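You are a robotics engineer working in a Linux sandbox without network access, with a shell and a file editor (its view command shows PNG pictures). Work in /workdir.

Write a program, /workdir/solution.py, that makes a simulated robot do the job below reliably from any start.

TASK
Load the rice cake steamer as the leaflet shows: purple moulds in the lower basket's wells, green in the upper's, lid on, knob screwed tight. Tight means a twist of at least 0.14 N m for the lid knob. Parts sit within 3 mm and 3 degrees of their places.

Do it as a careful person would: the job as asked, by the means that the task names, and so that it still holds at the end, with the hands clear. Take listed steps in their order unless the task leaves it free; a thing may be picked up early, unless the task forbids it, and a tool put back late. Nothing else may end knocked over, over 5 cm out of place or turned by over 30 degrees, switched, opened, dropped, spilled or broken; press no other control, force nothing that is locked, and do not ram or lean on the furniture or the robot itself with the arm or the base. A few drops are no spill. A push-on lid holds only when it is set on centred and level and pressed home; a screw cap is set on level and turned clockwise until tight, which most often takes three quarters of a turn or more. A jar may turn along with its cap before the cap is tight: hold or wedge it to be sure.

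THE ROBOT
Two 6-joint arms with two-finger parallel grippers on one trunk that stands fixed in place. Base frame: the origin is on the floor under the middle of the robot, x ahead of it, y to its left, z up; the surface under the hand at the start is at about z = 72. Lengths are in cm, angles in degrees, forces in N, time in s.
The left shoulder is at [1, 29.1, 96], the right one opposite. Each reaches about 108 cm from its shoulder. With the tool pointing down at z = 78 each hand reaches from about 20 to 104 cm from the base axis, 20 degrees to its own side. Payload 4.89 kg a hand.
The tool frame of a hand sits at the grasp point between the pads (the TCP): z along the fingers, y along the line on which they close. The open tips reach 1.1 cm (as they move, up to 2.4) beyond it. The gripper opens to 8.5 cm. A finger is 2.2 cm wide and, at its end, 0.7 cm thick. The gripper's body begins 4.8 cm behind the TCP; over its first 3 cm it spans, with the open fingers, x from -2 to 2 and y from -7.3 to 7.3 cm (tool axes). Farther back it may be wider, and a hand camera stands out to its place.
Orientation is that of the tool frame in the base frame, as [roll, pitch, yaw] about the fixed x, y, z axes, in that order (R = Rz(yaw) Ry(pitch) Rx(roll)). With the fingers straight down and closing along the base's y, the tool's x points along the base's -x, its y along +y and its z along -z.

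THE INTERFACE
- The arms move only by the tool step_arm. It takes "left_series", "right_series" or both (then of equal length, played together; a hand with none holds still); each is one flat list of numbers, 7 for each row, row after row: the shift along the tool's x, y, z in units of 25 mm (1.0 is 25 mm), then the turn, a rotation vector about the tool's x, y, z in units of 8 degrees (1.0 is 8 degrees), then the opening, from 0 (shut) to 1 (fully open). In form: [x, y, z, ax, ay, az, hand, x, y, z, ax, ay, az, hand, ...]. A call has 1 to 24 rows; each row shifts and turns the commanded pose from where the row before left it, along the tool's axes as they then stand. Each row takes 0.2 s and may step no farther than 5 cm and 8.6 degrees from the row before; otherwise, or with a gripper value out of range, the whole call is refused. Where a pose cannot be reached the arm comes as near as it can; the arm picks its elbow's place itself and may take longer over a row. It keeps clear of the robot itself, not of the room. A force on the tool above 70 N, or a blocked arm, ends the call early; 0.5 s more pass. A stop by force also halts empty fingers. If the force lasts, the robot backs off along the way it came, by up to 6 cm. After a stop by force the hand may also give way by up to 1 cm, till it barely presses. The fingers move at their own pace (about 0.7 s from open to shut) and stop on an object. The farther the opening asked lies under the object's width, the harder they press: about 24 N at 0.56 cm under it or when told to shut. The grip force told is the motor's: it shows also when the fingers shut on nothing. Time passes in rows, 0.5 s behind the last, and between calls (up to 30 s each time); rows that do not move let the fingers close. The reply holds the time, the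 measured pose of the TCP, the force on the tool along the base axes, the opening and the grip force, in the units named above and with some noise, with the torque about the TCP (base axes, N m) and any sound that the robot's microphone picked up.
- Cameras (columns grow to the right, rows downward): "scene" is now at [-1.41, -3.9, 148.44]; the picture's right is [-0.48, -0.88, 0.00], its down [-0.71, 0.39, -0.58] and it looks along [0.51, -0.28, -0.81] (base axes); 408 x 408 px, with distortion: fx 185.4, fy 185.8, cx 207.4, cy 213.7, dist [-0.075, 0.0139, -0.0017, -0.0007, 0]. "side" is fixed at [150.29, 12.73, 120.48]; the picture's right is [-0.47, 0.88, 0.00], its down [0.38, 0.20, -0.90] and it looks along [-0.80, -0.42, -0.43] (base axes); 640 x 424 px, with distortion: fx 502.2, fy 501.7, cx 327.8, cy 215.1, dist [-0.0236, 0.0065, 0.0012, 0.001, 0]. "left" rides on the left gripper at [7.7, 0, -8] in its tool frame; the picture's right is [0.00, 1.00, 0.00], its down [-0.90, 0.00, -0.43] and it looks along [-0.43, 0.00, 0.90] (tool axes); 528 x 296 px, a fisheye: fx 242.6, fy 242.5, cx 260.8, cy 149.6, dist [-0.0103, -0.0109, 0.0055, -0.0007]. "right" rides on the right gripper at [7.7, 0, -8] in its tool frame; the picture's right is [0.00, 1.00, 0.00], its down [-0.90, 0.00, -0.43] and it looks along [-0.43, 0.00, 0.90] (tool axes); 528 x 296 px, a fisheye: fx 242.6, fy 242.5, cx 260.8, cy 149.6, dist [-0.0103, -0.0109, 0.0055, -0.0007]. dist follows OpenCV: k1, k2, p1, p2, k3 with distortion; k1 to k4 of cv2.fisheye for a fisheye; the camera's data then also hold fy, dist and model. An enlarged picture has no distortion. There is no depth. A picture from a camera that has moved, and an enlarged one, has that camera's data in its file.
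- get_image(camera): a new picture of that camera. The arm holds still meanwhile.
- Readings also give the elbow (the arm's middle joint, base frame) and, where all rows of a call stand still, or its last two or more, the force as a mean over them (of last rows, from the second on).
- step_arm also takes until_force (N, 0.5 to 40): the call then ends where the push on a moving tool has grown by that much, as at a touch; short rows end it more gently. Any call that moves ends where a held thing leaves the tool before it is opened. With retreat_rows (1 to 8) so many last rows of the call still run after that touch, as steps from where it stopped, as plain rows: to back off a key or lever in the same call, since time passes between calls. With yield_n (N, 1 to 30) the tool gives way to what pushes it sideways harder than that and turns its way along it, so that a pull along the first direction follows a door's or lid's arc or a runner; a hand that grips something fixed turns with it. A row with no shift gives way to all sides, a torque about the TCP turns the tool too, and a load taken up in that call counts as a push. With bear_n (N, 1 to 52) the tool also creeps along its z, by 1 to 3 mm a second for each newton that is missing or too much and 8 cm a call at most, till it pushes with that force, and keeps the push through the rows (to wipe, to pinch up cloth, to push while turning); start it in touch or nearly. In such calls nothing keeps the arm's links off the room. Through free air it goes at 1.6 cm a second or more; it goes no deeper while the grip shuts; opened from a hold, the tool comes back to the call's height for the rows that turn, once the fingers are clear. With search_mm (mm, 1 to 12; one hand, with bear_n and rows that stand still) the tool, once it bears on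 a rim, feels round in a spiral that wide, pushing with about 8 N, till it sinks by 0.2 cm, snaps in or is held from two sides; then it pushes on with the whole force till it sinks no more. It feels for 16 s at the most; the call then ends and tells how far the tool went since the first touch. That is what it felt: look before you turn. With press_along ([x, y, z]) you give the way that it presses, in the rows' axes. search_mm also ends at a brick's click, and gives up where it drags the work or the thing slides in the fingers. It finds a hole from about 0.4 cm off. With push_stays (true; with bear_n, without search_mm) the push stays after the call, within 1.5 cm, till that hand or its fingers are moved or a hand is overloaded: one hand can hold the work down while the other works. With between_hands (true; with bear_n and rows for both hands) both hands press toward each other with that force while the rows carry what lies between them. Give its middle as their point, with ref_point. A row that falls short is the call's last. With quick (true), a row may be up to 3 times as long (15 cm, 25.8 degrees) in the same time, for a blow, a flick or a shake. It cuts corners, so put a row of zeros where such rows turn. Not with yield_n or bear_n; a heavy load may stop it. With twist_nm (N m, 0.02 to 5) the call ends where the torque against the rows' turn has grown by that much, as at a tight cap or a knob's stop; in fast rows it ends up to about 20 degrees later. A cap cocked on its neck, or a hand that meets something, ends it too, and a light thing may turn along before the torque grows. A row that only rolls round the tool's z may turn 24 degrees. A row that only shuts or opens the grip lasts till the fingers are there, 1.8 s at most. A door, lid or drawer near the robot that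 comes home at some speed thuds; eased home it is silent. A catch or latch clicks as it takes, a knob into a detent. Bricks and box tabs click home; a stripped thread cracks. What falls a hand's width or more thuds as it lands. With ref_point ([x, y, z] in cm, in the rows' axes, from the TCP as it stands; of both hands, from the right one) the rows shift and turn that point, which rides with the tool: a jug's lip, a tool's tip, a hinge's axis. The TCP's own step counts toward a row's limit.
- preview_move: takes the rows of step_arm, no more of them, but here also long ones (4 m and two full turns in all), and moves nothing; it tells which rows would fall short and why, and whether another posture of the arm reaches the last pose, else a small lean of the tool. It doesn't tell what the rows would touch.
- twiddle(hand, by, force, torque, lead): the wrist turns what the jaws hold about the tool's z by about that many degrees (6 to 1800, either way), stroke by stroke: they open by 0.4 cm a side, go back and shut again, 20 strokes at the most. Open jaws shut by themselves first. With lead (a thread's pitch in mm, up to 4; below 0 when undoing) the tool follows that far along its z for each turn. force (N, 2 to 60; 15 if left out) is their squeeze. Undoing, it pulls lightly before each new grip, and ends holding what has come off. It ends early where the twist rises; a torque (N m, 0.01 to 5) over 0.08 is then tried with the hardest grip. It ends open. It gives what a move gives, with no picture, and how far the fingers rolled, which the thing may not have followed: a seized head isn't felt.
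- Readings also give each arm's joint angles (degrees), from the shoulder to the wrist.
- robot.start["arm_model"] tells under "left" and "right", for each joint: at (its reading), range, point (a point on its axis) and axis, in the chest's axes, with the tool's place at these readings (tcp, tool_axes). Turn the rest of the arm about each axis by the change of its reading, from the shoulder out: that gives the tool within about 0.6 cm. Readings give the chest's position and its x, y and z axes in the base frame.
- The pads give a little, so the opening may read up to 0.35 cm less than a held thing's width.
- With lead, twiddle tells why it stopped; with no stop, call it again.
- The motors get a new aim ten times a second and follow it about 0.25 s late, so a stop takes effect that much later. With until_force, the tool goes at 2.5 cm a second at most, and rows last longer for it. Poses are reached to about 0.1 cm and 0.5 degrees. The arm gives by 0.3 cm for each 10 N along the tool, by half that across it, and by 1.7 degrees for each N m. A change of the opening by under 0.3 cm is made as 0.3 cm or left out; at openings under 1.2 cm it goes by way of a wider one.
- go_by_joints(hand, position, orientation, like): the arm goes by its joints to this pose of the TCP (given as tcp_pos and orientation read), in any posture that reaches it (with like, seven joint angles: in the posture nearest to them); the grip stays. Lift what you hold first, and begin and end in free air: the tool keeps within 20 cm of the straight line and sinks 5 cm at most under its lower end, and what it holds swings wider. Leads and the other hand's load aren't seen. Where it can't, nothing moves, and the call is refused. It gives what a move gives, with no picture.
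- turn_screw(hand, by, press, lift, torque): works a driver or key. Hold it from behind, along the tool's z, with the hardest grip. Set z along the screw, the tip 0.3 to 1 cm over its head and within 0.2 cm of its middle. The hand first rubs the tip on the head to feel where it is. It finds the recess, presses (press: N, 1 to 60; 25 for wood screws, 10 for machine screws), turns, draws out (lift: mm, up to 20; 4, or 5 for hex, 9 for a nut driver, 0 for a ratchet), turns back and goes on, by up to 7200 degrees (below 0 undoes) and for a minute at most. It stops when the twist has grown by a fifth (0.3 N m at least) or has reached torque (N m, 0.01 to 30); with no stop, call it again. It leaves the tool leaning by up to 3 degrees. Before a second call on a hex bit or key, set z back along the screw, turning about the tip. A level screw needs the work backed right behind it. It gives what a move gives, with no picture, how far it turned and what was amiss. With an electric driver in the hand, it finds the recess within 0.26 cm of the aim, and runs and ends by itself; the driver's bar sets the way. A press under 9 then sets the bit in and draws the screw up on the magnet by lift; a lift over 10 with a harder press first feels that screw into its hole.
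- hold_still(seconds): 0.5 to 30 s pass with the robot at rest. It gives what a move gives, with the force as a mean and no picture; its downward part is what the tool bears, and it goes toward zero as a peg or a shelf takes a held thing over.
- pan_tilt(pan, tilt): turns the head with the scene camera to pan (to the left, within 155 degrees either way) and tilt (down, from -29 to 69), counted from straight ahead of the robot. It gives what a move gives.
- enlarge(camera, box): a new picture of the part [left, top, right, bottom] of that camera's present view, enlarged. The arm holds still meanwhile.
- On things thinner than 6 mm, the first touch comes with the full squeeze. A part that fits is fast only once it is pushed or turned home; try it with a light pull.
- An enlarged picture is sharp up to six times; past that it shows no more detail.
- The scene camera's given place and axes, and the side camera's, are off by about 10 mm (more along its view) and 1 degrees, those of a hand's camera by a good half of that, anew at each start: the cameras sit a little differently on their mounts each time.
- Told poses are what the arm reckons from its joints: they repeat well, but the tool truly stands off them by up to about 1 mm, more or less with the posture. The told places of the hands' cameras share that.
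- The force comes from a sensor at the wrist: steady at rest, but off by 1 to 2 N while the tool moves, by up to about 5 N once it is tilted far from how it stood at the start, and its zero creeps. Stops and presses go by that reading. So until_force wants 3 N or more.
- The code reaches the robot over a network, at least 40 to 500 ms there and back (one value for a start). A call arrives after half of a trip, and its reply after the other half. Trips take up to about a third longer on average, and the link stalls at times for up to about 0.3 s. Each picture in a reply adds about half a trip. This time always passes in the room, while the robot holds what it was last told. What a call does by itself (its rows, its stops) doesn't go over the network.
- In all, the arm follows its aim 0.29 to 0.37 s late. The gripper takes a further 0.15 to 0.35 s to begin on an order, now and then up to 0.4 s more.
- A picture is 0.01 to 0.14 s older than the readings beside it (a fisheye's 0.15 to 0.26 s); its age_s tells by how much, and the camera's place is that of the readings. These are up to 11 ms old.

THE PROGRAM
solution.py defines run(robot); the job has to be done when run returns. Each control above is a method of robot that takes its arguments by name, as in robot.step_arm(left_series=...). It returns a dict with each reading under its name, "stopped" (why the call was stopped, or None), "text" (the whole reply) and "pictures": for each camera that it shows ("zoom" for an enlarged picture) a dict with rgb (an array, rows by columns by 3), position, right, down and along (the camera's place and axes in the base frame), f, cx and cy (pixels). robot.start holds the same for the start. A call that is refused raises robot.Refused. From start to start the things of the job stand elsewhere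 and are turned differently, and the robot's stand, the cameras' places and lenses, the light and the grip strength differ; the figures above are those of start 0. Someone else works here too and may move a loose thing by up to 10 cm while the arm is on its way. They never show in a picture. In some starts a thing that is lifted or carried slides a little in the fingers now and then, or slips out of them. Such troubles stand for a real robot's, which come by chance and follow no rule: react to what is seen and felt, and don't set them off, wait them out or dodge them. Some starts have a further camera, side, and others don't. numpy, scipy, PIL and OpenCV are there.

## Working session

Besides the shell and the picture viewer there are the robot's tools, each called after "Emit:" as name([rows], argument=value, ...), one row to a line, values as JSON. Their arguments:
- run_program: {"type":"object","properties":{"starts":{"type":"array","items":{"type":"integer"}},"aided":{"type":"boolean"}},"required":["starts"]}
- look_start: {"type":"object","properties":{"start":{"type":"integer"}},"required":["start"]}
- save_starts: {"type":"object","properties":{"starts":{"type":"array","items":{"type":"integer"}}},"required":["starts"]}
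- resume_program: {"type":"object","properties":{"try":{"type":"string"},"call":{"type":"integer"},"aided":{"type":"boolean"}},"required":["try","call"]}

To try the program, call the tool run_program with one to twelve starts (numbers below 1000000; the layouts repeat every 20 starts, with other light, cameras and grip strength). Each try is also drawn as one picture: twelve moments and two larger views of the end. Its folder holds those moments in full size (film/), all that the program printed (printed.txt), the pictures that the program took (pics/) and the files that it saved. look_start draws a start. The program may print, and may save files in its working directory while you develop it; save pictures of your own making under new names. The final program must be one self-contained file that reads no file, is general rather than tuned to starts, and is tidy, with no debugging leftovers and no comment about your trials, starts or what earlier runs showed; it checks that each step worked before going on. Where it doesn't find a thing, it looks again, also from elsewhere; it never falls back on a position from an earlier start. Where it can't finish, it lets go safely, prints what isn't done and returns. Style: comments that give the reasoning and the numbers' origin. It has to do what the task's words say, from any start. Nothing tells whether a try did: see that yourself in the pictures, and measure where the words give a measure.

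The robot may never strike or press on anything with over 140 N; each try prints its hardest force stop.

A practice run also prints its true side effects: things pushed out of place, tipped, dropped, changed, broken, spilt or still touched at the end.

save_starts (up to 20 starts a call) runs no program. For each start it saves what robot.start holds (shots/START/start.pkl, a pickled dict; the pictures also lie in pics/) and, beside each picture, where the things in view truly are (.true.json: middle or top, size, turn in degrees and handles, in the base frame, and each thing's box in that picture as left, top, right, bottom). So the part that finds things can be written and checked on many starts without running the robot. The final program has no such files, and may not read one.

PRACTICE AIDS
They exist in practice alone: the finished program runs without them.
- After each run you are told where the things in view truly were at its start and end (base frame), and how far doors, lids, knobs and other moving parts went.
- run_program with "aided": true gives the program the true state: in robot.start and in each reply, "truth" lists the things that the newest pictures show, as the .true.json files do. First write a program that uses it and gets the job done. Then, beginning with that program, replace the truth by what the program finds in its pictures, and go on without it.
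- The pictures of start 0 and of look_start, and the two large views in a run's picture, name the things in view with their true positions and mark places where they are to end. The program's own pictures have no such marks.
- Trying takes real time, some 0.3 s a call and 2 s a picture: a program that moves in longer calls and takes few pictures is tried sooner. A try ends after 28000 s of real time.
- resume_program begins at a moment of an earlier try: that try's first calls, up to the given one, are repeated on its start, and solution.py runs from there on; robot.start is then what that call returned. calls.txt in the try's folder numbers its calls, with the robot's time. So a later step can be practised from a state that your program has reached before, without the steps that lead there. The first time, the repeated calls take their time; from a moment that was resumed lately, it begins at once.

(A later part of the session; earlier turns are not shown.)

```bash
cd /workdir && cat src/f_job.py src/z_debug.py
```

```text
# ---------------------------------------------------------------------------------------------
# The leaflet's steps

TRIES = 6
STROKE = 280.0          # of the 350 degrees that the last joint can turn
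TIGHT = 0.21            # N m: half as much again as the 0.14 asked for
KNOB_SINKS = 1.05       # from the stud's top to where the knob's foot meets the dome


class Job(Handler):
    def __init__(self, robot):
        super().__init__(robot)
        self.steps = [('the lower basket', self.add_cover, 'basket'),
                      ('the purple moulds', self.fill, 'purple'),
                      ('the upper basket', self.add_cover, 'basket'),
                      ('the green moulds', self.fill, 'green'),
                      ('the lid', self.add_cover, 'lid'),
                      ('the knob', self.add_knob)]

    def persist(self, step, *arguments):
        """Try a step till it works; after trouble, the hand is cleared first."""
        for attempt in range(1, TRIES + 1):
            try:
                if attempt > 1:
                    self.clear_hand()
                return step(*arguments)
            except Trouble as trouble:
                if attempt == TRIES:
                    raise Failure(trouble) from trouble
                print(f'Trying again: {trouble}.')

    def fetch_lid(self):
        """Bring the lid nearer if the forearm could not get down to it over the full stack."""
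        room, lid = self.room, self.find('lid')
        room.stack.append(Part('basket', self.cover_seat().raised(1.0)))
        grip = self.choose_grip(lid)
        room.stack.pop()
        if grip is None:
            self.pick(lid)
            # Within 97 cm of the arm's base the lid needs so little lean that the wrist stays high.
            self.set_down(lid.pose.p, reach=(45, 97))

    def place_cover(self, kind):
        part = self.find(kind)
        # A cover that has fallen on or against the stack hides it, and may have pushed it.
        hidden = not self.room.stands(part)
        if not hidden:
            view = self.locate_stack()
            if self.top().kind == 'pot':    # its rim is a poorer mark than steam holes: look twice
                first = self.top().pose
                self.locate_stack([view])
                second = self.top().pose
                if span(second.p - first.p) < 0.4:
                    self.shift_stack(between(first, second, 9.0, count=2)[0])
        self.pick(part, self.cover_seat() if kind == 'basket' else None)
        for attempt in range(3):
            if attempt:
                self.check(self.back_off(3.0))
            if attempt or hidden:
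                self.locate_stack()
            seat = self.spin_for(self.cover_seat(), 4.0) if kind == 'lid' else self.cover_seat()
            self.travel((seat * self.held.pose.inverse()).raised(NESTING + 2.5))
            if self.measure_held() and self.seats(seat, NESTING):
                break
        else:
            raise Trouble(f'the {part} does not sit')
        cover = Part(kind, seat)
        self.room.stack.append(cover)
        self.let_go(6.0)
        self.room.stack.pop()
        self.lost.append(cover)         # until it has been seen in its place
        pose = self.refit(self.look_at(seat(HEIGHT[kind] * UP), 20), cover)
        if pose is None or span(pose.p - seat.p) > 0.4 or abs(wrap(pose.yaw - seat.yaw)) > 2.0:
            raise Trouble(f'the {part} is not in its place')
        self.lost.remove(cover)
        self.room.stack.append(Part(kind, pose))

    def add_cover(self, kind):
        """Set a basket or the lid on the stack."""
        if kind == 'basket' and self.top().kind == 'basket':
            self.persist(self.fetch_lid)
        self.persist(self.place_cover, kind)

    def place_mould(self, colour, well):
        self.take(colour)
        basket = self.top()
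        for _ in range(4):
            seat = self.spin_for(Pose(basket.pose(well)), 6.0)
            self.travel((seat * self.held.pose.inverse()).raised(HEIGHT['basket'] + 1.5))
            pose = self.refit(self.look(), basket)
            if pose is None or span(pose.p - basket.pose.p) > 1.0:
                self.locate_stack()
                continue
            self.shift_stack(pose)
            seat = Pose(basket.pose(well), seat.R)
            if self.measure_held() and self.seats(seat, WELL_DEPTH):
                self.room.stack.append(Part(colour, seat))
                return self.let_go(7.0)
            self.check(self.back_off(5.0))
        raise Trouble(f'the {self.held} does not sit')

    def check_wells(self, colour):
        """Look into the basket from two sides. Moulds that do not sit are to be taken out again."""
        basket, views = self.top(), []
        self.locate_stack()
        for _ in range(2):
            view = self.look_at(basket.middle, 21, 20, views, 7.5)
            pose = self.refit(view, basket)
            if pose is None:
                raise Trouble('the basket was not seen')
            # Seen against the basket, the moulds are free of the arm's own error.
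            view.camera = basket.pose * pose.inverse() * view.camera
            views.append(view)
        for mould in [part for part in self.room.stack if part.kind == colour]:
            pose, support = fit_edges(views, colour, mould.pose, LOOSE)
            if support < 0.4 or pose.tilt > 6 or np.linalg.norm(pose.p - mould.pose.p) > 0.45:
                print(f'A {mould} does not sit in its well.')
                self.room.stack.remove(mould)
                self.lost.append(mould)

    def empty_wells(self, colour):
        moulds = [part for part in self.room.stack if part.kind == colour]
        return [well for well in WELLS
                if all(span(mould.pose.p - self.top().pose(well)) > 2 for mould in moulds)]

    def fill(self, colour):
        for _ in range(3):
            for well in self.empty_wells(colour):
                self.persist(self.place_mould, colour, well)
            self.persist(self.check_wells, colour)
            if not self.empty_wells(colour):
                return
        raise Failure(f'not every {name(colour)} sits in its well')

    def wound_back(self, stud):
        """The hand's yaw from which a stroke uses the middle of the last joint's range."""
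        return bearing(stud - ARM_BASE) - 12 + STROKE / 2

    def start_knob(self):
        """Set the knob on the stud and give it its first stroke. Gives the stud's top."""
        arm = self.arm
        self.find('knob')
        self.locate_stack()
        self.take('knob')
        stud = self.top().pose(HEIGHT['lid'] * UP)
        across = hand_axes(self.wound_back(stud))[:, 1]
        seat = upright(stud, bearing(across) - bearing(self.held.pose.R[1]))
        self.travel((seat * self.held.pose.inverse()).raised(1.5))
        self.measure_held()
        height = self.lower(seat * self.held.pose.inverse(), 0.3)
        if height is None or height > 0.5:
            raise Trouble('the stud was not felt under the knob')
        # The hand may lean, so it goes round the stud and presses straight down.
        on_stud = Pose(stud).inverse() * arm.aim
        poses = [upright(stud, -angle) * on_stud for angle in np.arange(8, STROKE + 1, 8)]
        down = [float(v) for v in -UP @ arm.aim.R]
        self.check(arm.play(poses, bear_n=8, twist_nm=0.1, press_along=down))
        self.held = None
        return stud

    def screw_down(self, stud):
        """Turn the knob on till it is tight. Pressing on it keeps the lid from turning along."""
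        arm = self.arm
        grip = Pose(stud + 2.5 * UP, hand_axes(self.wound_back(stud)))
        for _ in range(9):      # four turns take it home, that is five strokes
            arm.grip(JAWS['knob'].release)
            arm.move([arm.aim])
            self.check(arm.move(between(arm.aim, grip, 1.0, long_way=True)))
            if abs(arm.grip(0.0) - JAWS['knob'].held) > 0.3:
                self.lost.append(Part('knob', Pose(stud)))
                raise Trouble('the knob has not stayed on the stud')
            zero = arm.read('torque')[2]
            poses = [grip * upright((0, 0, 0), angle) for angle in np.arange(14, STROKE + 1, 14)]
            if arm.play(poses, bear_n=8, twist_nm=0.1):
                break
        for _ in range(12):
            arm.play([arm.aim * upright((0, 0, 0), 4)] * 3, bear_n=10)
            twist = abs(arm.read('torque')[2] - zero)
            if twist > TIGHT:
                return twist
        raise Trouble('the knob does not get tight')

    def fit_knob(self):
        stud = self.start_knob()
        twist = self.screw_down(stud)
        self.arm.grip(JAWS['knob'].open)
        self.arm.move([self.arm.aim])
        home = Part('knob', Pose(stud - KNOB_SINKS * UP))
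        self.room.stack.append(home)
        self.back_off(8.0)
        self.locate_stack()
        view = self.look_at(home.middle, 16, 45, size=3.0)
        pose, support = fit_edges([view], 'knob', home.pose, DOWNWARD)
        print(f'The knob is tight at {twist:.2f} N m.', pose.p - home.pose.p, support)

    def add_knob(self):
        self.persist(self.fit_knob)

    def do(self):
        self.persist(self.park_left_arm)
        self.persist(self.survey)
        while self.steps:
            _, step, *arguments = self.steps[0]
            step(*arguments)
            self.steps.pop(0)

    def withdraw(self):
        """Put down whatever is held, and leave the hand high above the table."""
        if self.held:
            try:
                self.clear_hand()
            except Trouble:
                if self.held:       # no free spot: lower it till it rests on what is under it
                    self.arm.feel(self.arm.aim.raised(self.room.table - self.arm.aim.p[2]), 0.3)
                    self.let_go(8.0)
        self.back_off(max(SURVEY_HEIGHT - self.arm.aim.p[2], 0))


def run(robot):
    job = Job(robot)
    try:
        job.do()
        print('The steamer is loaded and closed.')
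    except (Failure, robot.Refused) as failure:
        print(f'Stopped: {failure}. Not done: {", ".join(step[0] for step in job.steps)}.')
    job.withdraw()


# ==== development only ====
import pickle, traceback, sys, os
np.set_printoptions(precision=2, suppress=True, linewidth=170)
DROP = {}   #DROP
_KIND = {'steamer pot': 'pot', 'steamer basket': 'basket', 'steamer lid': 'lid', 'lid knob': 'knob', 'purple cake mould': 'purple', 'green cake mould': 'green'}
_LOG, _NOTES, _S = [], [], {'truth': None, 'n': 0, 't': 0, 'drops': 0}
def _note(*a): _NOTES.append(f"[{_S['n']} t{_S['t']:.0f}] " + ' '.join(str(x) for x in a))
class _Spy:
    def __init__(s, robot): s._r = robot; s.start = robot.start; s.Refused = robot.Refused
    def __getattr__(s, name):
        f = getattr(s._r, name)
        def g(**k):
            r = f(**k); _S['n'] += 1; _S['t'] = r.get('t', _S['t'])
            if name == 'enlarge': _S['truth'] = r.get('truth'); _S['pic'] = r['pictures']['zoom']
            extra = [l for l in r['text'].split('\n') if ('sound' in l.lower() or 'hear' in l.lower())]
            if r.get('stopped') and 'as much as was asked' not in r['stopped'] or extra: _note('STOP', (r.get('stopped') or '')[:80], extra, r.get('right_tcp_pos'), r.get('right_gripper_width'))
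            return r
        return g
def _err(kind, pose):
    T = [t for t in _S['truth'] or [] if _KIND.get(t['name']) == kind]
    if not T: return ''
    c = pose(HEIGHT[kind] / 2 * UP); t = min(T, key=lambda t: np.linalg.norm(t['centre'] - c))
    return f"err {c - t['centre']} tilt {pose.tilt:.1f}/{t['tilt']}" + (f" yaw {wrap(pose.yaw - t['yaw']):.1f}" if kind in PANS else '')
def _wrap(name, after):
    f = getattr(Job, name)
    def g(self, *a, **k):
        r = f(self, *a, **k); after(self, r, *a); return r
    setattr(Job, name, g)
def _look(self, v, *a):
    st = [f.name for f in traceback.extract_stack() if f.name not in ('g', '_look', 'look_at')]
    _LOG.append(dict(n=_S['n'], pic={k: x for k, x in _S['pic'].items() if k != 'rgb'}, p=v.tool.p, R=v.tool.R, w=self.arm.width, truth=_S['truth'], tag='/'.join(st[-2:]),
        mount=(self.mount.p, self.mount.R), table=self.room.table, held=self.held and (self.held.kind, self.held.pose.p, self.held.pose.R), leaflet=self.room.leaflet and (self.room.leaflet.p, self.room.leaflet.R), ground=self.room.ground,
        parts=[(q.kind, q.pose.p, q.pose.R, q in self.room.stack) for q in self.room.loose + self.room.stack]))
_wrap('look', _look)
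_wrap('refit', lambda s, r, v, p: (p.kind in LARGE or not r) and _note('refit', p.kind, r and _err(p.kind, r)))
_wrap('measure_held', lambda s, r: _note('held', s.held.kind, r, s.held.pose.p, round(180 - s.held.pose.tilt, 1), _err(s.held.kind, s.arm.pose * s.held.pose)))
_wrap('pick', lambda s, r, p, *a: _note('picked', p.kind, p.pose.p, _err(p.kind, p.pose), s.held.pose.p, round(180 - s.held.pose.tilt, 1), s.arm.width))
_wrap('lower', lambda s, r, tool, gap: _note('lowered', r and round(r, 2), s.arm.pose.p - tool.p, s.arm.read('force')))
_wrap('track_down', lambda s, r, l: _note('tracked', l.kind, l.middle, '->', [(p.middle, _err(p.kind, p.pose), round(getattr(p, 'misfit', -1), 2)) for p in s.room.loose[-1:] if p.kind == l.kind]))
_wrap('screw_down', lambda s, r, stud: _note('screwed', r, s.arm.pose.p - stud, s.arm.read('torque')))
_wrap('survey', lambda s, r: _note('survey', s.mount.p, turn_vector(s.mount.R), round(s.room.table, 2), ''.join(sorted(p.kind[0] for p in s.room.loose)), s.room.leaflet.p))
_travel = Job.travel
def _dropping_travel(self, goal):
    rng = _S['rng']
    st = [f.name for f in traceback.extract_stack()]
    if self.held and 'set_down' not in st and not self.lost and _S.get('last') != (self.held.kind, len(self.room.stack)) and rng.random() < DROP.get(self.held.kind, 0):
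        _S['last'] = (self.held.kind, len(self.room.stack))
        way = self.room.route(self.arm.aim, goal, self.hand(), self.held.pose); k = rng.integers(1, len(way) + 1); arm = self.arm
        tip = rng.choice(DROP.get('tip', [0])) if self.held.kind not in LARGE else 0
        arm.play(way[:max(k - 2, 0)]) if k > 2 else None
        if tip:
            arm.play(way[max(k - 2, 0):k]); g = arm.aim * Pose(R=turn([0, tip, 0])); g = g.raised(2.0)
            if self.room.room_for(g, self.hand(), self.room.solids()) > 1: arm.straight(g)
            arm.grip(self.held_width + 1.5)
        else:
            arm.opening = self.held_width + 2.0; arm.play(way[max(k - 2, 0):k + 1])
        arm.move([arm.aim] * 3); _note('DROPPED', self.held.kind, k, len(way), tip, (arm.pose * self.held.pose).p); self.back_off(5); arm.grip(0); self.check()
    return _travel(self, goal)
Job.travel = _dropping_travel
_print = print
def print(*a): _note('PRINT', *a); _print(*a) if not DROP or not str(a[0]).startswith('Trying') else None
_run = run
def run(robot):
    _S['rng'] = np.random.default_rng(int(abs(sum(robot.start['right_tcp_pos']) * 100)) + DROP.get('seed', 0))
    try: _run(_Spy(robot))
    except Exception: _note(traceback.format_exc()); _print(traceback.format_exc()[-600:])
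    finally:
        pickle.dump(_LOG, open('log.pkl', 'wb')); open('notes.txt', 'w').write('\n'.join(_NOTES) + '\n')
```

```bash
cd /workdir && cat src/d_scout.py
```

```text
# ---------------------------------------------------------------------------------------------
# Looking

WIDE = [113, 0, 409, 296]       # the largest square of the hand camera's picture: 80 degrees
SWEEPS = (0, 9, -7)             # sideways offsets of the lines from which the table is searched
SURVEY_HEIGHT = 108.0           # the hand passes 7 cm over the leaflet, the tallest thing here


class Scout:
    """Moves the hand camera about and keeps the model of the room up to date."""

    def __init__(self, robot):
        self.robot = robot
        self.arm = Arm(robot, 'right')
        self.room = Room()
        self.mount = Pose()
        self.held = None            # the part in the hand; its pose is then in the tool frame
        self.held_width = 0.0
        self.lost = []              # parts that fell or were not met, at their last known poses
        self.lens = robot.start['pictures']['right']
        self.lens_pose = self.arm.pose.inverse() * camera_pose(self.lens)

    def hand(self):
        """Balls for the hand and what it holds."""
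        if self.held is None:
            return hand_balls(self.arm.opening)
        return np.vstack([hand_balls(self.held_width), balls(self.held.points, 0.3)])

    def check(self, stopped=None):
        """After a move: is the part still in the hand, and did the arm get there?"""
        if self.held and abs(self.arm.width - self.held_width) > 0.3:
            fallen = Part(self.held.kind, self.arm.pose * self.held.pose)
            if self.arm.width < max(self.held_width - 1.5, 0.2):
                self.lost.append(fallen)
                self.held = None
                raise Trouble(f'the {fallen} slipped from the fingers')
            self.held_width = self.arm.width
            raise Trouble(f'the {fallen} has shifted in the fingers')
        if stopped:
            raise Trouble(f'the arm stopped ({stopped})')

    def travel(self, goal):
        way = self.room.route(self.arm.aim, goal, self.hand(), self.held and self.held.pose)
        self.check(self.arm.move(way))

    def turning_cost(self, tool):
        return np.linalg.norm(turn_vector(tool.R @ self.arm.aim.R.T)) / 180

    def look(self, points=None):
        """A picture: the widest, or one enlarged round some points."""
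        box = WIDE
        if points is not None:
            q = (self.arm.pose * self.lens_pose).inverse()(points)
            # In the fisheye, the distance from the middle grows with the angle.
            uv = q[:, :2] * (self.lens['f'] * np.arctan2(span(q), q[:, 2]) / span(q))[:, None]
            uv += (self.lens['cx'], self.lens['cy'])
            size = int(np.clip(np.ptp(uv, axis=0).max() + 30, 100, 296))
            corner = np.clip((uv.min(axis=0) + uv.max(axis=0) - size) / 2,
                             0, np.array(self.lens['rgb'].shape[1::-1]) - size)
            box = [int(v) for v in (*corner, *(corner + size))]
        picture = self.robot.enlarge(camera='right', box=box)['pictures']['zoom']
        return View(picture, self.arm.pose, self.arm.width, self.mount)

    def point_camera(self, point, distance, slant=0.0, earlier=()):
        """Aim the camera at a point from a slant off plumb, and from where no earlier view was."""
        hand, solids = self.hand(), self.room.solids()
        leans = (None,) if self.held else (0, 15, -15, 30, -30, -45)
        choices = []
        for yaw, lean, aside in product(range(0, 360, 30), leans, (0, 7, -7)):
            axes = turn(yaw * UP) @ self.held.pose.R.T if self.held else hand_axes(yaw, lean)
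            # The line of sight runs 15 degrees off the tool's axis, well before the fingers.
            sight = axes @ (-0.27 * distance, aside, distance)
            tool = Pose(point - sight - axes @ CAMERA_PLACE, axes)
            cost = self.turning_cost(tool) + abs(angle_between(sight, -UP) - max(slant, 15)) / 12
            if self.held and self.held.kind == 'basket':    # look past it on its free side
                cost += 3 * (aside * self.held.pose.p[1] >= 0)
            else:
                cost += abs(aside) / 5 + abs(lean or 0) / 40
            cost += sum(max(3 - angle_between(sight, point - view.camera.p) / max(slant / 2, 8), 0)
                        for view in earlier)
            choices.append((cost, tool))
        for _, tool in sorted(choices, key=lambda choice: choice[0]):
            if self.room.room_for(tool, hand, solids) > 2.0:
                return self.travel(tool)
        raise Trouble('there is no place to look from')

    def look_at(self, point, distance, slant=0.0, earlier=(), size=None):
        """A picture of a point, enlarged to `size` all round it if that is given."""
        self.point_camera(point, distance, slant, earlier)
        view = self.look(size and point + size * heading(np.arange(0, 360, 45)))
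        if self.held:
            view.hide(view.tool(self.held.points), 0.3)
        return view

    # -- getting to know the place --------------------------------------------------------------

    def update_room(self, view):
        """Strike out loose parts where a view shows bare table, and enter the ones it shows."""
        room = self.room
        for part in list(room.loose):
            shown = view.sample('is thing', square_grid(0.5 * RADIUS[part.kind], 0.3) + part.middle)
            if np.isfinite(shown).mean() > 0.8 and np.nanmean(shown) < 0.4:
                room.loose.remove(part)
        for part in room.stack:
            view.hide(part.points)
        for part in detect(view, room.table):
            if self.plausible(part):
                room.note(part)

    def plausible(self, part):
        """Not a print on the leaflet, a second pot, or a handle taken for the knob."""
        room = self.room
        if room.leaflet is not None:
            x, y, _ = room.leaflet.inverse()(part.pose.p)
            if y < -LEAFLET_DEPTH or (y < 0 and abs(x) < LEAFLET_WIDTH / 2):
                return False
        pans = [other for other in room.loose + room.stack if other.kind in PANS]
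        handles = [pan.pose((x, 0, 0)) for pan in pans for x in (-9.4, 9.4)]
        if part.kind == 'knob' and any(span(handle - part.pose.p) < 2.6 for handle in handles):
            return False
        return not any(part.kind == 'pot' or span(other.pose.p - part.pose.p) < PAN_RADIUS
                       for other in room.stack)

    def nearest(self, kind, point):
        parts = [part for part in self.room.loose if part.kind == kind]
        return min(parts, key=lambda part: span(part.pose.p - point), default=None)

    def park_left_arm(self):
        """The right arm reaches everything, so the left one only makes room."""
        left = Arm(self.robot, 'left')
        high = left.aim.raised(max(SURVEY_HEIGHT - left.aim.p[2], 0))
        aside = Pose((45, 32, high.p[2]), high.R)
        self.check(left.move(between(left.aim, high, 4.5) + between(high, aside, 4.5)))

    def sweep(self, offset):
        """Pictures along the right arm's side of the table, from near to far."""
        self.arm.opening = FULL_OPENING
        for x in (38, 54, 70, 84):
            self.travel(Pose((x, -28 + offset, SURVEY_HEIGHT), hand_axes(0)))
            yield self.look()

    def calibrate(self, basket):
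        """Measure the camera's mount and the table's height on a basket's steam holes.

        Turning about the plumb line shows the mount's sideways error; leaning shows the rest.
        """
        toward = bearing(basket.pose.p - ARM_BASE) - 15
        for _ in range(3):
            sightings = []
            for yaw, lean in ((0, 0), (90, 0), (150, -25), (30, 15), (-70, -25), (-150, 0)):
                axes = hand_axes(toward + yaw, lean)
                hand, solids = self.hand(), self.room.solids()
                tools = (Pose(basket.pose.p - axes @ (CAMERA_PLACE + (-0.3 * d, 0, d)), axes)
                         for d in (22, 27, 33))
                tool = next((t for t in tools if self.room.room_for(t, hand, solids) > 2.0), None)
                if tool is None:
                    continue
                self.travel(tool)
                view = self.look()
                self.update_room(view)
                basket = self.nearest('basket', basket.pose.p) or basket
                pose, holes, pixels = fit_holes(view, basket.pose, LOOSE)
                if len(holes) > 60:
                    sightings.append((view, holes, pixels))
                    seen = pose
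            if len(sightings) >= 4:
                mount, pose, misfit = fit_mount(sightings, seen)
                if misfit < 0.12:       # else the basket was moved meanwhile
                    self.mount, self.room.table = mount, pose.p[2]
                    return [view for view, _, _ in sightings]
            toward += 25
        raise Trouble('the hand camera could not be calibrated')

    def survey(self):
        """Find the pot, the leaflet and the loose parts, and calibrate the camera."""
        self.room = room = Room()
        views = []
        for offset in SWEEPS:       # further sweeps only if something is not found
            for view in self.sweep(offset):
                views.append(view)
                self.update_room(view)
            pot = max((part for part in room.loose if part.kind == 'pot'),
                      key=lambda part: part.weight, default=None)
            room.leaflet = pot and find_leaflet(views[-4:], pot.pose)
            if room.leaflet and self.nearest('basket', HUB):
                break
        else:
            raise Trouble('the pot, a basket or the leaflet was not found')
        views += self.calibrate(self.nearest('basket', HUB))
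        room.loose = []
        for view in views:
            view.remount(self.mount)
            self.update_room(view)
        room.leaflet = find_leaflet(views, Pose(np.r_[pot.pose.p[:2], room.table])) or room.leaflet
        room.stack = [self.nearest('pot', pot.pose.p) or pot]
        room.loose = [part for part in room.loose if part.kind != 'pot']
        footprints = np.vstack([part.points[:, :2] for part in room.loose + room.stack])
        room.ground = cv2.convexHull(np.float32(footprints))[:, 0]

    # -- the stack ------------------------------------------------------------------------------

    def top(self):
        """The topmost of pot, baskets and lid."""
        return [part for part in self.room.stack if part.kind in LARGE][-1]

    def refit(self, view, part):
        """A part's pose in a view, from a guess that is close; None if it is not there."""
        if part.kind == 'basket':
            pose, holes, _ = fit_holes(view, part.pose, LOOSE if part.askew else ON_LEVEL)
            return pose if len(holes) >= 30 else None
        reach = 1.5 if part.kind in LARGE else 0.7
        pose, support = fit_edges([view], part.kind, part.pose, reach=reach)
        if support < 0.55:
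            return None
        if part.kind == 'pot':
            yaw = handle_yaw([view], pose)
            if yaw is None:
                return None
            # Of the handle line's two senses, the one whose odd well (+y) faces the leaflet.
            behind = self.room.leaflet.p - pose.p
            pose = upright(pose.p, yaw + 180 * (heading(yaw + 90) @ behind < 0))
        return pose

    def shift_stack(self, pose):
        """The top part is seen at this pose; what lies under and in it has moved along."""
        change = pose * self.top().pose.inverse()
        for part in self.room.stack:
            part.pose = change * part.pose

    def locate_stack(self, earlier=()):
        """Look at the stack from above; if it has been moved, from higher up and other sides."""
        top, views = self.top(), list(earlier)
        rim = EDGES[top.kind][0].height * UP
        for distance in (22, 22, 32, 32, 26):
            view = self.look_at(top.pose(rim), distance, earlier=views[-2:])
            pose = self.refit(view, top)
            if pose and distance < 30:
                self.shift_stack(pose)
                return view
            views.append(view)
            discs = [place for place, _ in find_discs(view, top.pose(rim)[2])
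                     if span(place - top.pose.p) < 13]
            if discs:
                place = min(discs, key=lambda place: span(place - top.pose.p))
                self.shift_stack(Pose(np.r_[place[:2], top.pose.p[2]], top.pose.R))
        raise Trouble('the pot was not found again')

    def cover_seat(self):
        """Where the next basket or the lid belongs.

        It leans up to 1 mm toward the pot's axis, within the play of a seat, so that the small
        errors of the storeys do not add up.
        """
        top, pot = self.top(), self.room.stack[0]
        pull = np.clip((pot.pose.p - top.pose.p) / 2, -0.08, 0.08) * (1, 1, 0)
        yaw = top.pose.yaw + np.clip(wrap(pot.pose.yaw - top.pose.yaw) / 2, -1, 1)
        return upright(top.pose.p + pull + (HEIGHT[top.kind] - NESTING) * UP, yaw)

    # -- parts that are not where they were -----------------------------------------------------

    def strays(self, view, kind):
        """Patches of a part's colour that no known part explains, as (middle, outline)."""
        room, top = self.room, self.top()
        for part in room.loose + room.stack:
            if FAMILY[part.kind] == FAMILY[kind]:
                view.hide(part.points, 0.3)
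        if kind == 'knob' and top.kind == 'lid':      # on the lid it shows by being black
            view.reveal('black', KNOB_BLACK, top.points)
        wedge = [(x, y, z) for x in (-LEAFLET_WIDTH / 2, LEAFLET_WIDTH / 2)
                 for y, z in ((0, 0), (-LEAFLET_DEPTH, 0), (-LEAFLET_SETBACK, LEAFLET_HEIGHT))]
        view.hide(room.leaflet(wedge), 1.0)
        found = []
        for outline in find_patches(view, kind, view.camera.p[2] - room.table - 5):
            # It is on the table, unless the line of sight goes into the top of the stack first.
            pixel = (outline.min(axis=0) + outline.max(axis=0)) / 2
            floor = top.pose.raised(FLOOR if top.kind == 'basket' and kind in COLOURS
                                    else HEIGHT[top.kind] - NESTING)
            if span(view.trace_back(pixel, floor, HEIGHT[kind] / 2)) > PAN_RADIUS:
                floor = Pose(room.table * UP)
            middle = floor(view.trace_back(pixel, floor, HEIGHT[kind] / 2))
            if cv2.pointPolygonTest(room.ground, tuple(map(float, middle[:2])), True) > -15:
                found.append((middle, outline))
        return found

    def nearest_stray(self, view, kind, point, within):
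        found = [stray for stray in self.strays(view, kind) if span(stray[0] - point) < within]
        return min(found, key=lambda stray: span(stray[0] - point), default=(None, None))

    def lying_on_stack(self, view, lost):
        """The pose of a basket or lid that has fallen squarely onto the stack, else None."""
        seat = self.cover_seat()
        if lost.kind not in LARGE or span(lost.pose.p - seat.p) > 4.0:
            return None
        guess = upright(np.r_[lost.pose.p[:2], seat.p[2] + NESTING / 2], lost.pose.yaw)
        if lost.kind == 'basket':
            pose, holes, _ = fit_holes(view, guess, LOOSE)
            return pose if len(holes) > 60 and abs(pose.p[2] - guess.p[2]) < 1.5 else None
        if self.refit(view, self.top()):        # the basket lies open
            return None
        return fit_edges([view], 'lid', guess, reach=2.0)[0]

    def track_down(self, lost):
        """Look for a part round its last known place, and measure it however it lies."""
        room, kind, views = self.room, lost.kind, []
        self.arm.opening = FULL_OPENING
        for distance in (32, 36, 42):
            views.append(self.look_at(np.r_[lost.middle[:2], room.table + 5], distance, 0, views))
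            pose = self.lying_on_stack(views[-1], lost)
            if pose:
                room.loose.append(Part(kind, pose, 9.0))
                return
            middle, _ = self.nearest_stray(views[-1], kind, lost.middle, 0.8 * distance)
            if middle is not None:
                break
        else:
            return
        # It is in the way of the looks that follow, so it is entered before it is measured.
        stray = Part(kind, Pose(middle - HEIGHT[kind] / 2 * UP), 9.0)
        stray.tried = lost.tried
        sightings, views = [], []
        while len(sightings) < 3 and len(views) < 5:
            large = kind in LARGE
            view = self.look_at(middle, 36 if large else 22, 28, views, None if large else 5.0)
            views.append(view)
            _, outline = self.nearest_stray(view, kind, middle, 3 + RADIUS[kind])
            if outline is not None:
                sightings.append((view, outline))
        if len(sightings) < 2:
            return
        pose, misfit = fit_outlines(sightings, kind, middle, room.table)
        if pose.tilt < 12 and abs(pose.p[2] - room.table) < 0.6:
            pose = upright(np.r_[Part(kind, pose).middle[:2], room.table], pose.yaw)
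        stray.pose, stray.misfit = pose, misfit
        room.loose.append(stray)

    def find(self, kind):
        """A loose part of this kind: one that has fallen if there is any, else the farthest."""
        views = (view for offset in SWEEPS for view in self.sweep(offset))
        while True:
            while self.lost:
                self.track_down(self.lost.pop())
            parts = [part for part in self.room.loose if part.kind == kind]
            if parts:
                return max(parts, key=lambda part: (not self.room.stands(part),
                                                    span(part.pose.p - ARM_BASE)))
            view = next(views, None)
            if view is None:
                raise Trouble(f'no {name(kind)} was found')
            self.lost += [Part(kind, Pose(middle)) for middle, _ in self.strays(view, kind)[:2]]
```

```bash
cd /workdir && cat src/a_base.py src/c_arm.py
```

```text
"""Load the rice cake steamer with the right arm, guided by its hand camera.

The leaflet's steps are: a basket on the pot, five purple moulds into its wells, the second
basket on the first, five green moulds, the lid, the knob. All handles end in line, and the odd
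well of each basket points to the leaflet.

Every part is looked at just before it is gripped, measured again in the hand just before it is
set down, lowered till it is felt to sit, and looked at once more after it has been let go.
Lengths are in cm, angles in degrees, forces in N.
"""
import heapq
from collections import namedtuple
from itertools import islice, product

import cv2
import numpy as np
from scipy.ndimage import gaussian_filter1d
from scipy.optimize import least_squares
from scipy.spatial import cKDTree
from scipy.spatial.transform import Rotation


class Trouble(Exception):
    """A step has not worked, and is worth another look and another try."""


class Failure(Exception):
    """The job cannot be finished."""


# ---------------------------------------------------------------------------------------------
# Geometry

UP = np.array([0.0, 0.0, 1.0])


def turn(vector):
    """The rotation matrix of a rotation vector in degrees."""
    return Rotation.from_rotvec(np.radians(vector)).as_matrix()


def turn_vector(matrix):
    return np.degrees(Rotation.from_matrix(matrix).as_rotvec())


def heading(angle):
    """Level unit vectors at these angles from x."""
    a = np.radians(angle)
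    return np.stack([np.cos(a), np.sin(a), np.zeros_like(a)], axis=-1)


def bearing(vector):
    return np.degrees(np.arctan2(vector[1], vector[0]))


def wrap(angle):
    return (angle + 180.0) % 360.0 - 180.0


def span(vectors):
    """Level length: the height is left out."""
    return np.hypot(vectors[..., 0], vectors[..., 1])


def angle_between(a, b):
    return np.degrees(np.arctan2(np.linalg.norm(np.cross(a, b)), a @ b))


def box_corners(xs, ys, zs):
    return np.array(list(product(xs, ys, zs)), float)


class Pose:
    """A place p with axes R. A part's origin is the middle of its foot, with z up its axis."""

    def __init__(self, p=(0, 0, 0), R=None):
        self.p = np.array(p, float)
        self.R = np.eye(3) if R is None else R

    def __mul__(self, other):
        return Pose(self(other.p), self.R @ other.R)

    def __call__(self, points):
        return self.p + np.asarray(points, float) @ self.R.T

    def inverse(self):
        return Pose(-self.p @ self.R, self.R.T)

    def nudged(self, change):
        """Shifted by change[:3] and turned about its origin by change[3:], in base axes."""
        return Pose(self.p + change[:3], turn(change[3:]) @ self.R)

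    def raised(self, height, way=UP):
        return Pose(self.p + height * way, self.R)

    @property
    def yaw(self):
        return bearing(self.R[:, 0])

    @property
    def tilt(self):
        return angle_between(self.R[:, 2], UP)


def upright(p, yaw=0.0):
    return Pose(p, turn(yaw * UP))


def hand_axes(yaw, lean=0.0):
    """Tool axes, fingers down. At yaw 0 they close along y and the camera is on the robot's side.

    A positive lean swings the fingers away from the camera's side, which lowers the camera.
    """
    return turn(yaw * UP) @ np.diag([-1.0, 1.0, -1.0]) @ turn([0, -lean, 0])


# ---------------------------------------------------------------------------------------------
# The parts. Sizes were measured in calibrated hand-camera pictures and by touch; heights count
# from a part's foot.

TABLE_GUESS = 72.0          # from the robot's description; the calibration measures it
PAN_RADIUS = 8.5            # pot and baskets alike
PAN_WALL = 0.4
NESTING = 0.7               # the foot of a basket or the lid sinks this far into the rim below
HANDLE_END, HANDLE_WIDTH = 10.3, 3.9
HANDLE_DROP, HANDLE_THICKNESS = 1.55, 0.8       # the handle's top lies this far under the rim
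FLOOR = 0.4                 # a basket's floor
WELL_DEPTH = 0.6
WELLS = 4.6 * heading(90 + 72 * np.arange(5)) + FLOOR * UP
ROW_PITCH = 0.646           # between rows of steam holes, which run from handle to handle
DOME_TOP = 2.7              # the lid without its stud
LEAFLET_WIDTH, LEAFLET_DEPTH, LEAFLET_HEIGHT = 42.0, 19.3, 26.5
LEAFLET_SETBACK = 13.5      # of its top edge behind its foot edge
COLOURS = ('purple', 'green')
PANS = ('pot', 'basket')
LARGE = (*PANS, 'lid')

# Circles (radius, height) on each part's surface, from the foot up.
UNDERSIDE = ((2.6, 0.0), (5.3, 0.0), (8.0, 0.0), (PAN_RADIUS, NESTING))
MOULD = ((1.3, 0.0), (1.95, 2.6), (1.95, 2.8))
PROFILE = {'pot': (*UNDERSIDE, (PAN_RADIUS, 5.4)), 'basket': (*UNDERSIDE, (PAN_RADIUS, 4.8)),
           'lid': (*UNDERSIDE, (8.55, 0.95), (6.0, 1.85), (3.0, 2.5), (0.3, 3.9)),
           'knob': ((1.05, 0.0), (1.62, 1.5), (1.62, 2.45), (1.1, 2.7)),
           'purple': MOULD, 'green': MOULD}
RADIUS = {kind: max(radius for radius, _ in circles) for kind, circles in PROFILE.items()}
HEIGHT = {kind: circles[-1][1] for kind, circles in PROFILE.items()}


def steam_holes():
    """A hexagonal grid on the basket's floor, out to 7.2 cm, that keeps 2.3 cm from the wells."""
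    holes = np.array([[(i + j % 2 / 2) * ROW_PITCH * 2 / 3 ** 0.5, j * ROW_PITCH, FLOOR]
                      for i, j in product(range(-12, 13), repeat=2)])
    return holes[(span(holes) < 7.2) & (span(holes[:, None] - WELLS).min(axis=1) > 2.28)]


HOLES = steam_holes()

# A circle on a part that shows as an edge, where `cue` rises (sign 1) or falls (-1) outward.
# It shows only where the line of sight passes inside or outside the listed (radius, height)s.
Edge = namedtuple('Edge', 'radius height cue sign inside outside', defaults=((), ()))


def mould_edges(colour):
    rim, lip, batter, foot = (1.95, 2.8), (1.74, 2.8), (1.66, 2.33), (1.32, 0.24)
    return [Edge(*rim, colour, -1, outside=[foot]),
            Edge(*foot, colour + ' wall', -1, outside=[rim]),
            Edge(*lip, colour + ' batter', -1, inside=[batter]),
            Edge(*batter, colour + ' batter', -1, inside=[lip])]


def knob_edges():
    crown, skirt, foot = (1.59, 2.45), (1.59, 1.5), (1.05, 0.0)
    return [Edge(*crown, 'black', -1, outside=[skirt]), Edge(*foot, 'black', -1, outside=[skirt]),
            Edge(*skirt, 'black', -1, outside=[crown, foot])]


EDGES = {'pot': [Edge(8.49, 5.33, 'steel', -1)], 'basket': [Edge(8.49, 4.73, 'steel', -1)],
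         'lid': [Edge(8.55, 0.75, 'steel', -1)], 'knob': knob_edges(),
         'purple': mould_edges('purple'), 'green': mould_edges('green')}


def hull(kind):
    """Points on a part's surface, in its own frame."""
    points = [radius * heading(np.arange(0, 360, 15)) + height * UP
              for radius, height in PROFILE[kind]]
    if kind in PANS:
        top = HEIGHT[kind] - HANDLE_DROP
        points.append(box_corners((-HANDLE_END, HANDLE_END), np.array([-0.5, 0, 0.5]) * HANDLE_WIDTH,
                                  (top - HANDLE_THICKNESS, top)))
    return np.vstack(points)


def name(kind):
    return kind + ' mould' * (kind in COLOURS)


class Part:
    def __init__(self, kind, pose, weight=0.0):
        self.kind, self.pose = kind, pose
        self.weight = weight        # how good the sighting was that the pose comes from
        self.tried = []             # the hand's axes in the grips tried on it so far

    def __str__(self):
        return name(self.kind)

    @property
    def middle(self):
        return self.pose(HEIGHT[self.kind] / 2 * UP)

    @property
    def points(self):
        return self.pose(hull(self.kind))

    @property
    def askew(self):
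        return self.pose.tilt > 1.0

    def solids(self):
        """The part as upright rings: rows of (x, y, inner radius, outer radius, bottom, top)."""
        if self.askew:
            points, middle = self.points, self.middle
            return np.array([[*middle[:2], 0, span(points - middle).max(),
                              points[:, 2].min(), points[:, 2].max()]])
        radius, height = RADIUS[self.kind], HEIGHT[self.kind]
        rings = [(0, 0, 0, radius, 0, height)]
        if self.kind == 'lid':
            rings = [(0, 0, 0, radius, 0, 1.5), (0, 0, 0, 6.5, 0, DOME_TOP), (0, 0, 0, 0.3, 0, height)]
        elif self.kind in PANS:
            rings = [(0, 0, radius - PAN_WALL, radius, 0, height),
                     (0, 0, 0, radius, 0, FLOOR + WELL_DEPTH)]
            rings += [(x, y, 0, 1.2, 0, height - HANDLE_DROP)
                      for x in (-9.3, 9.3) for y in (-1.1, 1.1)]
        rings = np.array(rings, float)
        rings[:, :2] = self.pose(rings[:, :3] * (1, 1, 0))[:, :2]
        rings[:, 4:] += self.pose.p[2]
        return rings


# ---------------------------------------------------------------------------------------------
# The arm. Its measures come from robot.start["arm_model"].

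ARM_BASE = np.array([6.0, -42.0, 96.0])     # on the first axis, at the shoulder's height
UPPER_ARM, FOREARM, SIDE_OFFSET, WRIST, HAND_LENGTH = 42.5, 39.2, 13.4, 10.0, 24.2
HUB = ARM_BASE + (55.0, 22.0, 0.0)          # the middle of its reach; detours bend toward it
FULL_OPENING = 8.5
FINGERTIP = 2.4                             # the nearly shut fingers reach this far past the TCP


def posture(tool):
    """Elbow, first and second wrist centres and the last joint's angle; None if out of reach.

    The arm stays in the posture that it starts in: elbow up, wrist hanging. A few degrees are kept
    in hand: the last joint ends at 175, and at an elbow bend of 159 the wrist meets the shoulder.
    """
    along = tool.R[:, 2]
    wrist = tool.p - HAND_LENGTH * along
    out = wrist - ARM_BASE
    if span(out) < SIDE_OFFSET + 2:
        return None
    swing = bearing(out) - np.degrees(np.arcsin(SIDE_OFFSET / span(out)))
    ahead, left = heading(swing), heading(swing + 90)
    link = np.cross(along, left)
    link /= np.linalg.norm(link)
    knuckle = wrist - WRIST * link - SIDE_OFFSET * left
    forward, up = (knuckle - ARM_BASE) @ ahead, knuckle[2] - ARM_BASE[2]
    cosine = (forward ** 2 + up ** 2 - UPPER_ARM ** 2 - FOREARM ** 2) / (2 * UPPER_ARM * FOREARM)
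    bend = np.arccos(np.clip(cosine, -1, 1))
    roll = np.degrees(np.arctan2(np.cross(-link, tool.R[:, 0]) @ along, -link @ tool.R[:, 0]))
    if not 12 < np.degrees(bend) < 156 or abs(roll) > 171:
        return None
    lift = np.arctan2(forward, up) - np.arctan2(FOREARM * np.sin(bend), UPPER_ARM + FOREARM * cosine)
    elbow = ARM_BASE + UPPER_ARM * (np.sin(lift) * ahead + np.cos(lift) * UP)
    return elbow, knuckle, wrist, left


def balls(points, radius):
    return np.insert(np.reshape(points, (-1, 3)).astype(float), 3, radius, axis=1)


def hand_balls(opening):
    """Balls (x, y, z, radius) that fill the fingers, the gripper and the camera; tool frame."""
    y = opening / 2
    finger = np.vstack([
        balls(box_corners((-0.8, 0, 0.8), (y + 0.35,), (2.05, 1.45, 0.85)), 0.37),
        balls(box_corners((-0.55, 0.55), (y + 0.7,), (0.0, -0.9)), 0.72),
        balls(box_corners((-0.7, 0.7), (y + 1.3,), (-2.3,)), 1.2),
        balls(box_corners((-0.7, 0.7), (0.6 * y + 2.7,), (-4.3, -6.3)), 1.7)])
    body = [(0, 0, -9.0, 4.2), (0, 0, -11.5, 4.5), (0, 0, -14.0, 4.8), (0, 0, -19.0, 4.8)]
    camera = [(4.5, 0, -11.0, 2.8), (8.2, 0, -9.0, 3.0)]
    socket = balls(box_corners((-4.5,), (-1.2, 1.2), (-9.7, -11.7)), 2.1)   # opposite the camera
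    return np.vstack([finger, finger * (1, -1, 1, 1), body, camera, socket])


def link_balls(elbow, knuckle, wrist, left):
    """Balls along the forearm and the wrist's housings, 1 cm too large; base frame."""
    bend = knuckle + SIDE_OFFSET * left
    return np.vstack([balls(np.linspace(elbow, knuckle, 11), 6.9),
                      balls(np.linspace(knuckle, bend, 4), 6.2),
                      balls(np.linspace(1.2 * bend - 0.2 * wrist, wrist, 4), 6.2)])


def between(start, goal, step, spin_axis=UP, long_way=False, count=1):
    """Poses from start (left out) to goal, at most `step` and 8 degrees apart.

    The turn is split into a spin about an axis of the tool frame and the least swing of that
    axis, so that a held part whose own axis it is stays level.
    """
    before, after = start.R @ spin_axis, goal.R @ spin_axis
    normal = np.cross(before, after)
    sine = np.linalg.norm(normal)
    swing = normal / max(sine, 1e-9) * np.degrees(np.arctan2(sine, before @ after))
    spin = turn_vector(start.R.T @ turn(-swing) @ goal.R) @ spin_axis
    if long_way:
        spin -= np.copysign(360.0, spin)
    count = int(np.ceil(max(np.linalg.norm(goal.p - start.p) / step,
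                            np.hypot(spin, np.linalg.norm(swing)) / 8, count)))
    return [Pose(start.p + t * (goal.p - start.p), turn(t * swing) @ start.R @ turn(t * spin * spin_axis))
            for t in np.arange(1, count + 1) / count]


class Arm:
    """Moves one hand through poses of the base frame."""

    def __init__(self, robot, side):
        self.robot, self.side, self.reading = robot, side, robot.start
        self.aim = self.pose            # rows are relative, so the commanded pose is tracked here
        self.opening = min(self.width, FULL_OPENING)

    def read(self, name):
        return np.array(self.reading[f'{self.side}_{name}'], float)

    @property
    def pose(self):
        axes = Rotation.from_euler('xyz', self.read('orientation'), degrees=True).as_matrix()
        return Pose(self.read('tcp_pos'), axes)

    @property
    def width(self):
        return float(self.read('gripper_width'))

    def play(self, poses, **options):
        """One row for each pose. Gives the reason if the robot stopped early, else None."""
        for first in range(0, len(poses), 24):
            series = []
            for pose in poses[first:first + 24]:
                row = self.aim.inverse() * pose
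                series += [*(row.p / 2.5), *(turn_vector(row.R) / 8), self.opening / FULL_OPENING]
                self.aim = pose
            self.reading = self.robot.step_arm(**{self.side + '_series': [float(v) for v in series]},
                                               **options)
            if self.reading['stopped']:
                self.aim = self.pose
                return self.reading['stopped']
        return None

    def move(self, poses, **options):
        """Play poses in free air, and come to rest so that a picture will be sharp."""
        stopped = self.play(poses + poses[-1:], **options)
        # The robot reaches its aim to 0.1 cm and 0.5 degrees. Following the readings only in
        # part averages that out of the tracked aim; a larger gap means that it fell short.
        pose = self.pose
        shift, rotation = pose.p - self.aim.p, turn_vector(pose.R @ self.aim.R.T)
        short = np.linalg.norm(shift) > 0.6 or np.linalg.norm(rotation) > 2.5
        self.aim = pose if short else self.aim.nudged(np.r_[0.5 * shift, 0.25 * rotation])
        return stopped or ('it fell short of its aim' if short else None)

    def straight(self, goal, step=2.0, **options):
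        return self.move(between(self.aim, goal, step), **options)

    def feel(self, goal, step=0.15, force=4.0):
        """Creep straight to a pose, till a touch. Gives how far before it the touch came."""
        back = self.aim.p - goal.p
        if not self.play(between(self.aim, goal, step), until_force=force):
            return None
        # The command stays on the rows' line, as far along as the tool got.
        back /= np.linalg.norm(back)
        left = (self.pose.p - goal.p) @ back
        self.aim = goal.raised(left, back)
        return left

    def grip(self, opening):
        """Set the fingers and wait for them. Gives the width that they end at."""
        self.opening = min(opening, FULL_OPENING)
        self.play([self.aim])
        return self.width


# ---------------------------------------------------------------------------------------------
# What stands where, and the ways between

class Room:
    def __init__(self):
        self.table = TABLE_GUESS
        self.leaflet = None
        self.loose = []         # parts on the table
        self.stack = []         # the pot and what has been built on it, moulds included
        self.ground = None      # an outline round the parts' first places: surely table

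    def note(self, part):
        """Enter a sighting. Of two that overlap the better one holds, unless the part has moved."""
        for other in list(self.loose):
            gap = span(other.middle - part.middle)
            if gap < 0.8 * (RADIUS[other.kind] + RADIUS[part.kind]):
                moved = other.kind == part.kind and gap > 1.5
                if other.weight >= part.weight and not moved:
                    return
                self.loose.remove(other)
        self.loose.append(part)

    def stands(self, part):
        """Is it upright on the table?"""
        return not part.askew and abs(part.pose.p[2] - self.table) < 0.1

    def solids(self, skip=()):
        parts = [part for part in self.loose + self.stack if part not in skip]
        return np.vstack([part.solids() for part in parts] + [np.zeros((0, 6))])

    def clearance(self, shape, solids):
        """The least gap between some balls and the solids, the leaflet and the wall behind it."""
        points, radii = shape[:, :3], shape[:, 3]
        distance = span(points[:, None, :2] - solids[:, :2])
        sideways = np.maximum(solids[:, 2] - distance, distance - solids[:, 3])
        upward = np.maximum(solids[:, 4] - points[:, 2:], points[:, 2:] - solids[:, 5])
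        gaps = np.hypot(np.maximum(sideways, 0), np.maximum(upward, 0)).min(axis=1, initial=99.0)
        if self.leaflet is not None:
            x, y, z = self.leaflet.inverse()(points).T
            lean = np.arctan2(LEAFLET_SETBACK, LEAFLET_HEIGHT)
            # The leaflet is a wedge; its place is known to about 1 cm.
            wedge = np.max([np.abs(x) - LEAFLET_WIDTH / 2, z - LEAFLET_HEIGHT,
                            y * np.cos(lean) + z * np.sin(lean)], axis=0) - 1.0
            gaps = np.min([gaps, wedge, y + LEAFLET_DEPTH + 2.0], axis=0)
        # The table's height is known so well that a third of the usual gap will do.
        return min((gaps - radii).min(), 3 * (points[:, 2] - radii - self.table).min())

    def free_spots(self, radius, margin):
        """Places on the table where a disc of this radius keeps a margin from everything."""
        low, high = self.ground.min(axis=0), self.ground.max(axis=0)
        solids = self.solids()
        for x, y in product(np.arange(low[0], high[0], 1.5), np.arange(low[1], high[1], 1.5)):
            spot = np.array([x, y, self.table])
            if (cv2.pointPolygonTest(self.ground, (x, y), True) > 0.6 * radius
                    and (span(solids[:, :2] - spot[:2]) - solids[:, 3]).min() > radius + margin
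                    and self.leaflet.inverse()(spot)[1] > radius + margin):
                yield spot

    def room_for(self, tool, hand, solids):
        """The clearance of the whole arm with a hand of these balls; -1 if it is out of reach."""
        joints = posture(tool)
        if joints is None:
            return -1.0
        shape = np.column_stack([tool(hand[:, :3]), hand[:, 3]])
        return self.clearance(np.vstack([shape, link_balls(*joints)]), solids)

    def route(self, start, goal, hand, load=None):
        """Poses of a free way from start to goal. With a load (a pose in the tool frame), the way
        keeps it level and low, so that it has not far to fall."""
        axis, step = (load.R[:, 2], 3.0) if load else (UP, 3.5)
        for detour, long_way in product((0, 1), (False, True)):
            track = [start] + between(start, goal, step / (1 + detour), axis, long_way)
            bulge = detour * (HUB - (start.p + goal.p) / 2) / 2
            shares = np.sin(np.linspace(0, np.pi, len(track)))
            track = [pose.raised(share, bulge * (1, 1, 0)) for pose, share in zip(track, shares)]
            if span(np.diff([pose.p for pose in track], axis=0)).max() < 3.55:
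                way = self.climb(track, hand, 0.1 if load else 0.0)
                if way:
                    return way
        raise Trouble('there is no free way for the arm')

    def climb(self, track, hand, height_cost):
        """The cheapest heights along a track of poses, by a shortest-path search; None if blocked."""
        solids, start, goal = self.solids(), track[0], track[-1]
        heights = np.arange(min(start.p[2], goal.p[2]), max(start.p[2], goal.p[2]) + 20, 1.4)

        def pose_at(i, k):
            return track[i].raised(heights[k] - track[i].p[2])

        # 2 cm of room are wanted, as the arm cuts corners; the ends may lie closer to things.
        least = min(0.7, min(self.room_for(pose, hand, solids) for pose in (start, goal)) - 0.15)
        first, last = (np.abs(heights - pose.p[2]).argmin() for pose in (start, goal))
        queue, before = [(0.0, (0, first), (0, first), True)], {}
        while queue:
            cost, node, parent, checked = heapq.heappop(queue)
            if node in before:
                continue
            if not checked:
                a, b = pose_at(*parent), goal if node == (len(track) - 1, last) else pose_at(*node)
                gap = min(self.room_for(pose, hand, solids)
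                          for pose in (Pose((a.p + b.p) / 2, b.R), b))
                if gap > max(least, -0.9):
                    heapq.heappush(queue, (cost + 3 * max(2.0 - gap, 0), node, parent, True))
                continue
            before[node] = parent
            if node == (len(track) - 1, last):
                way = [goal]
                while (node := before[node]) != (0, first):
                    way.insert(0, pose_at(*node))
                return way
            for di, dk in product((0, 1), range(-2, 3)):
                i, k = node[0] + di, node[1] + dk
                if i < len(track) and 0 <= k < len(heights) and (i, k) not in before:
                    step_cost = 1 + 0.03 * dk ** 2 + height_cost * k
                    heapq.heappush(queue, (cost + step_cost, (i, k), node, False))
        return None
```

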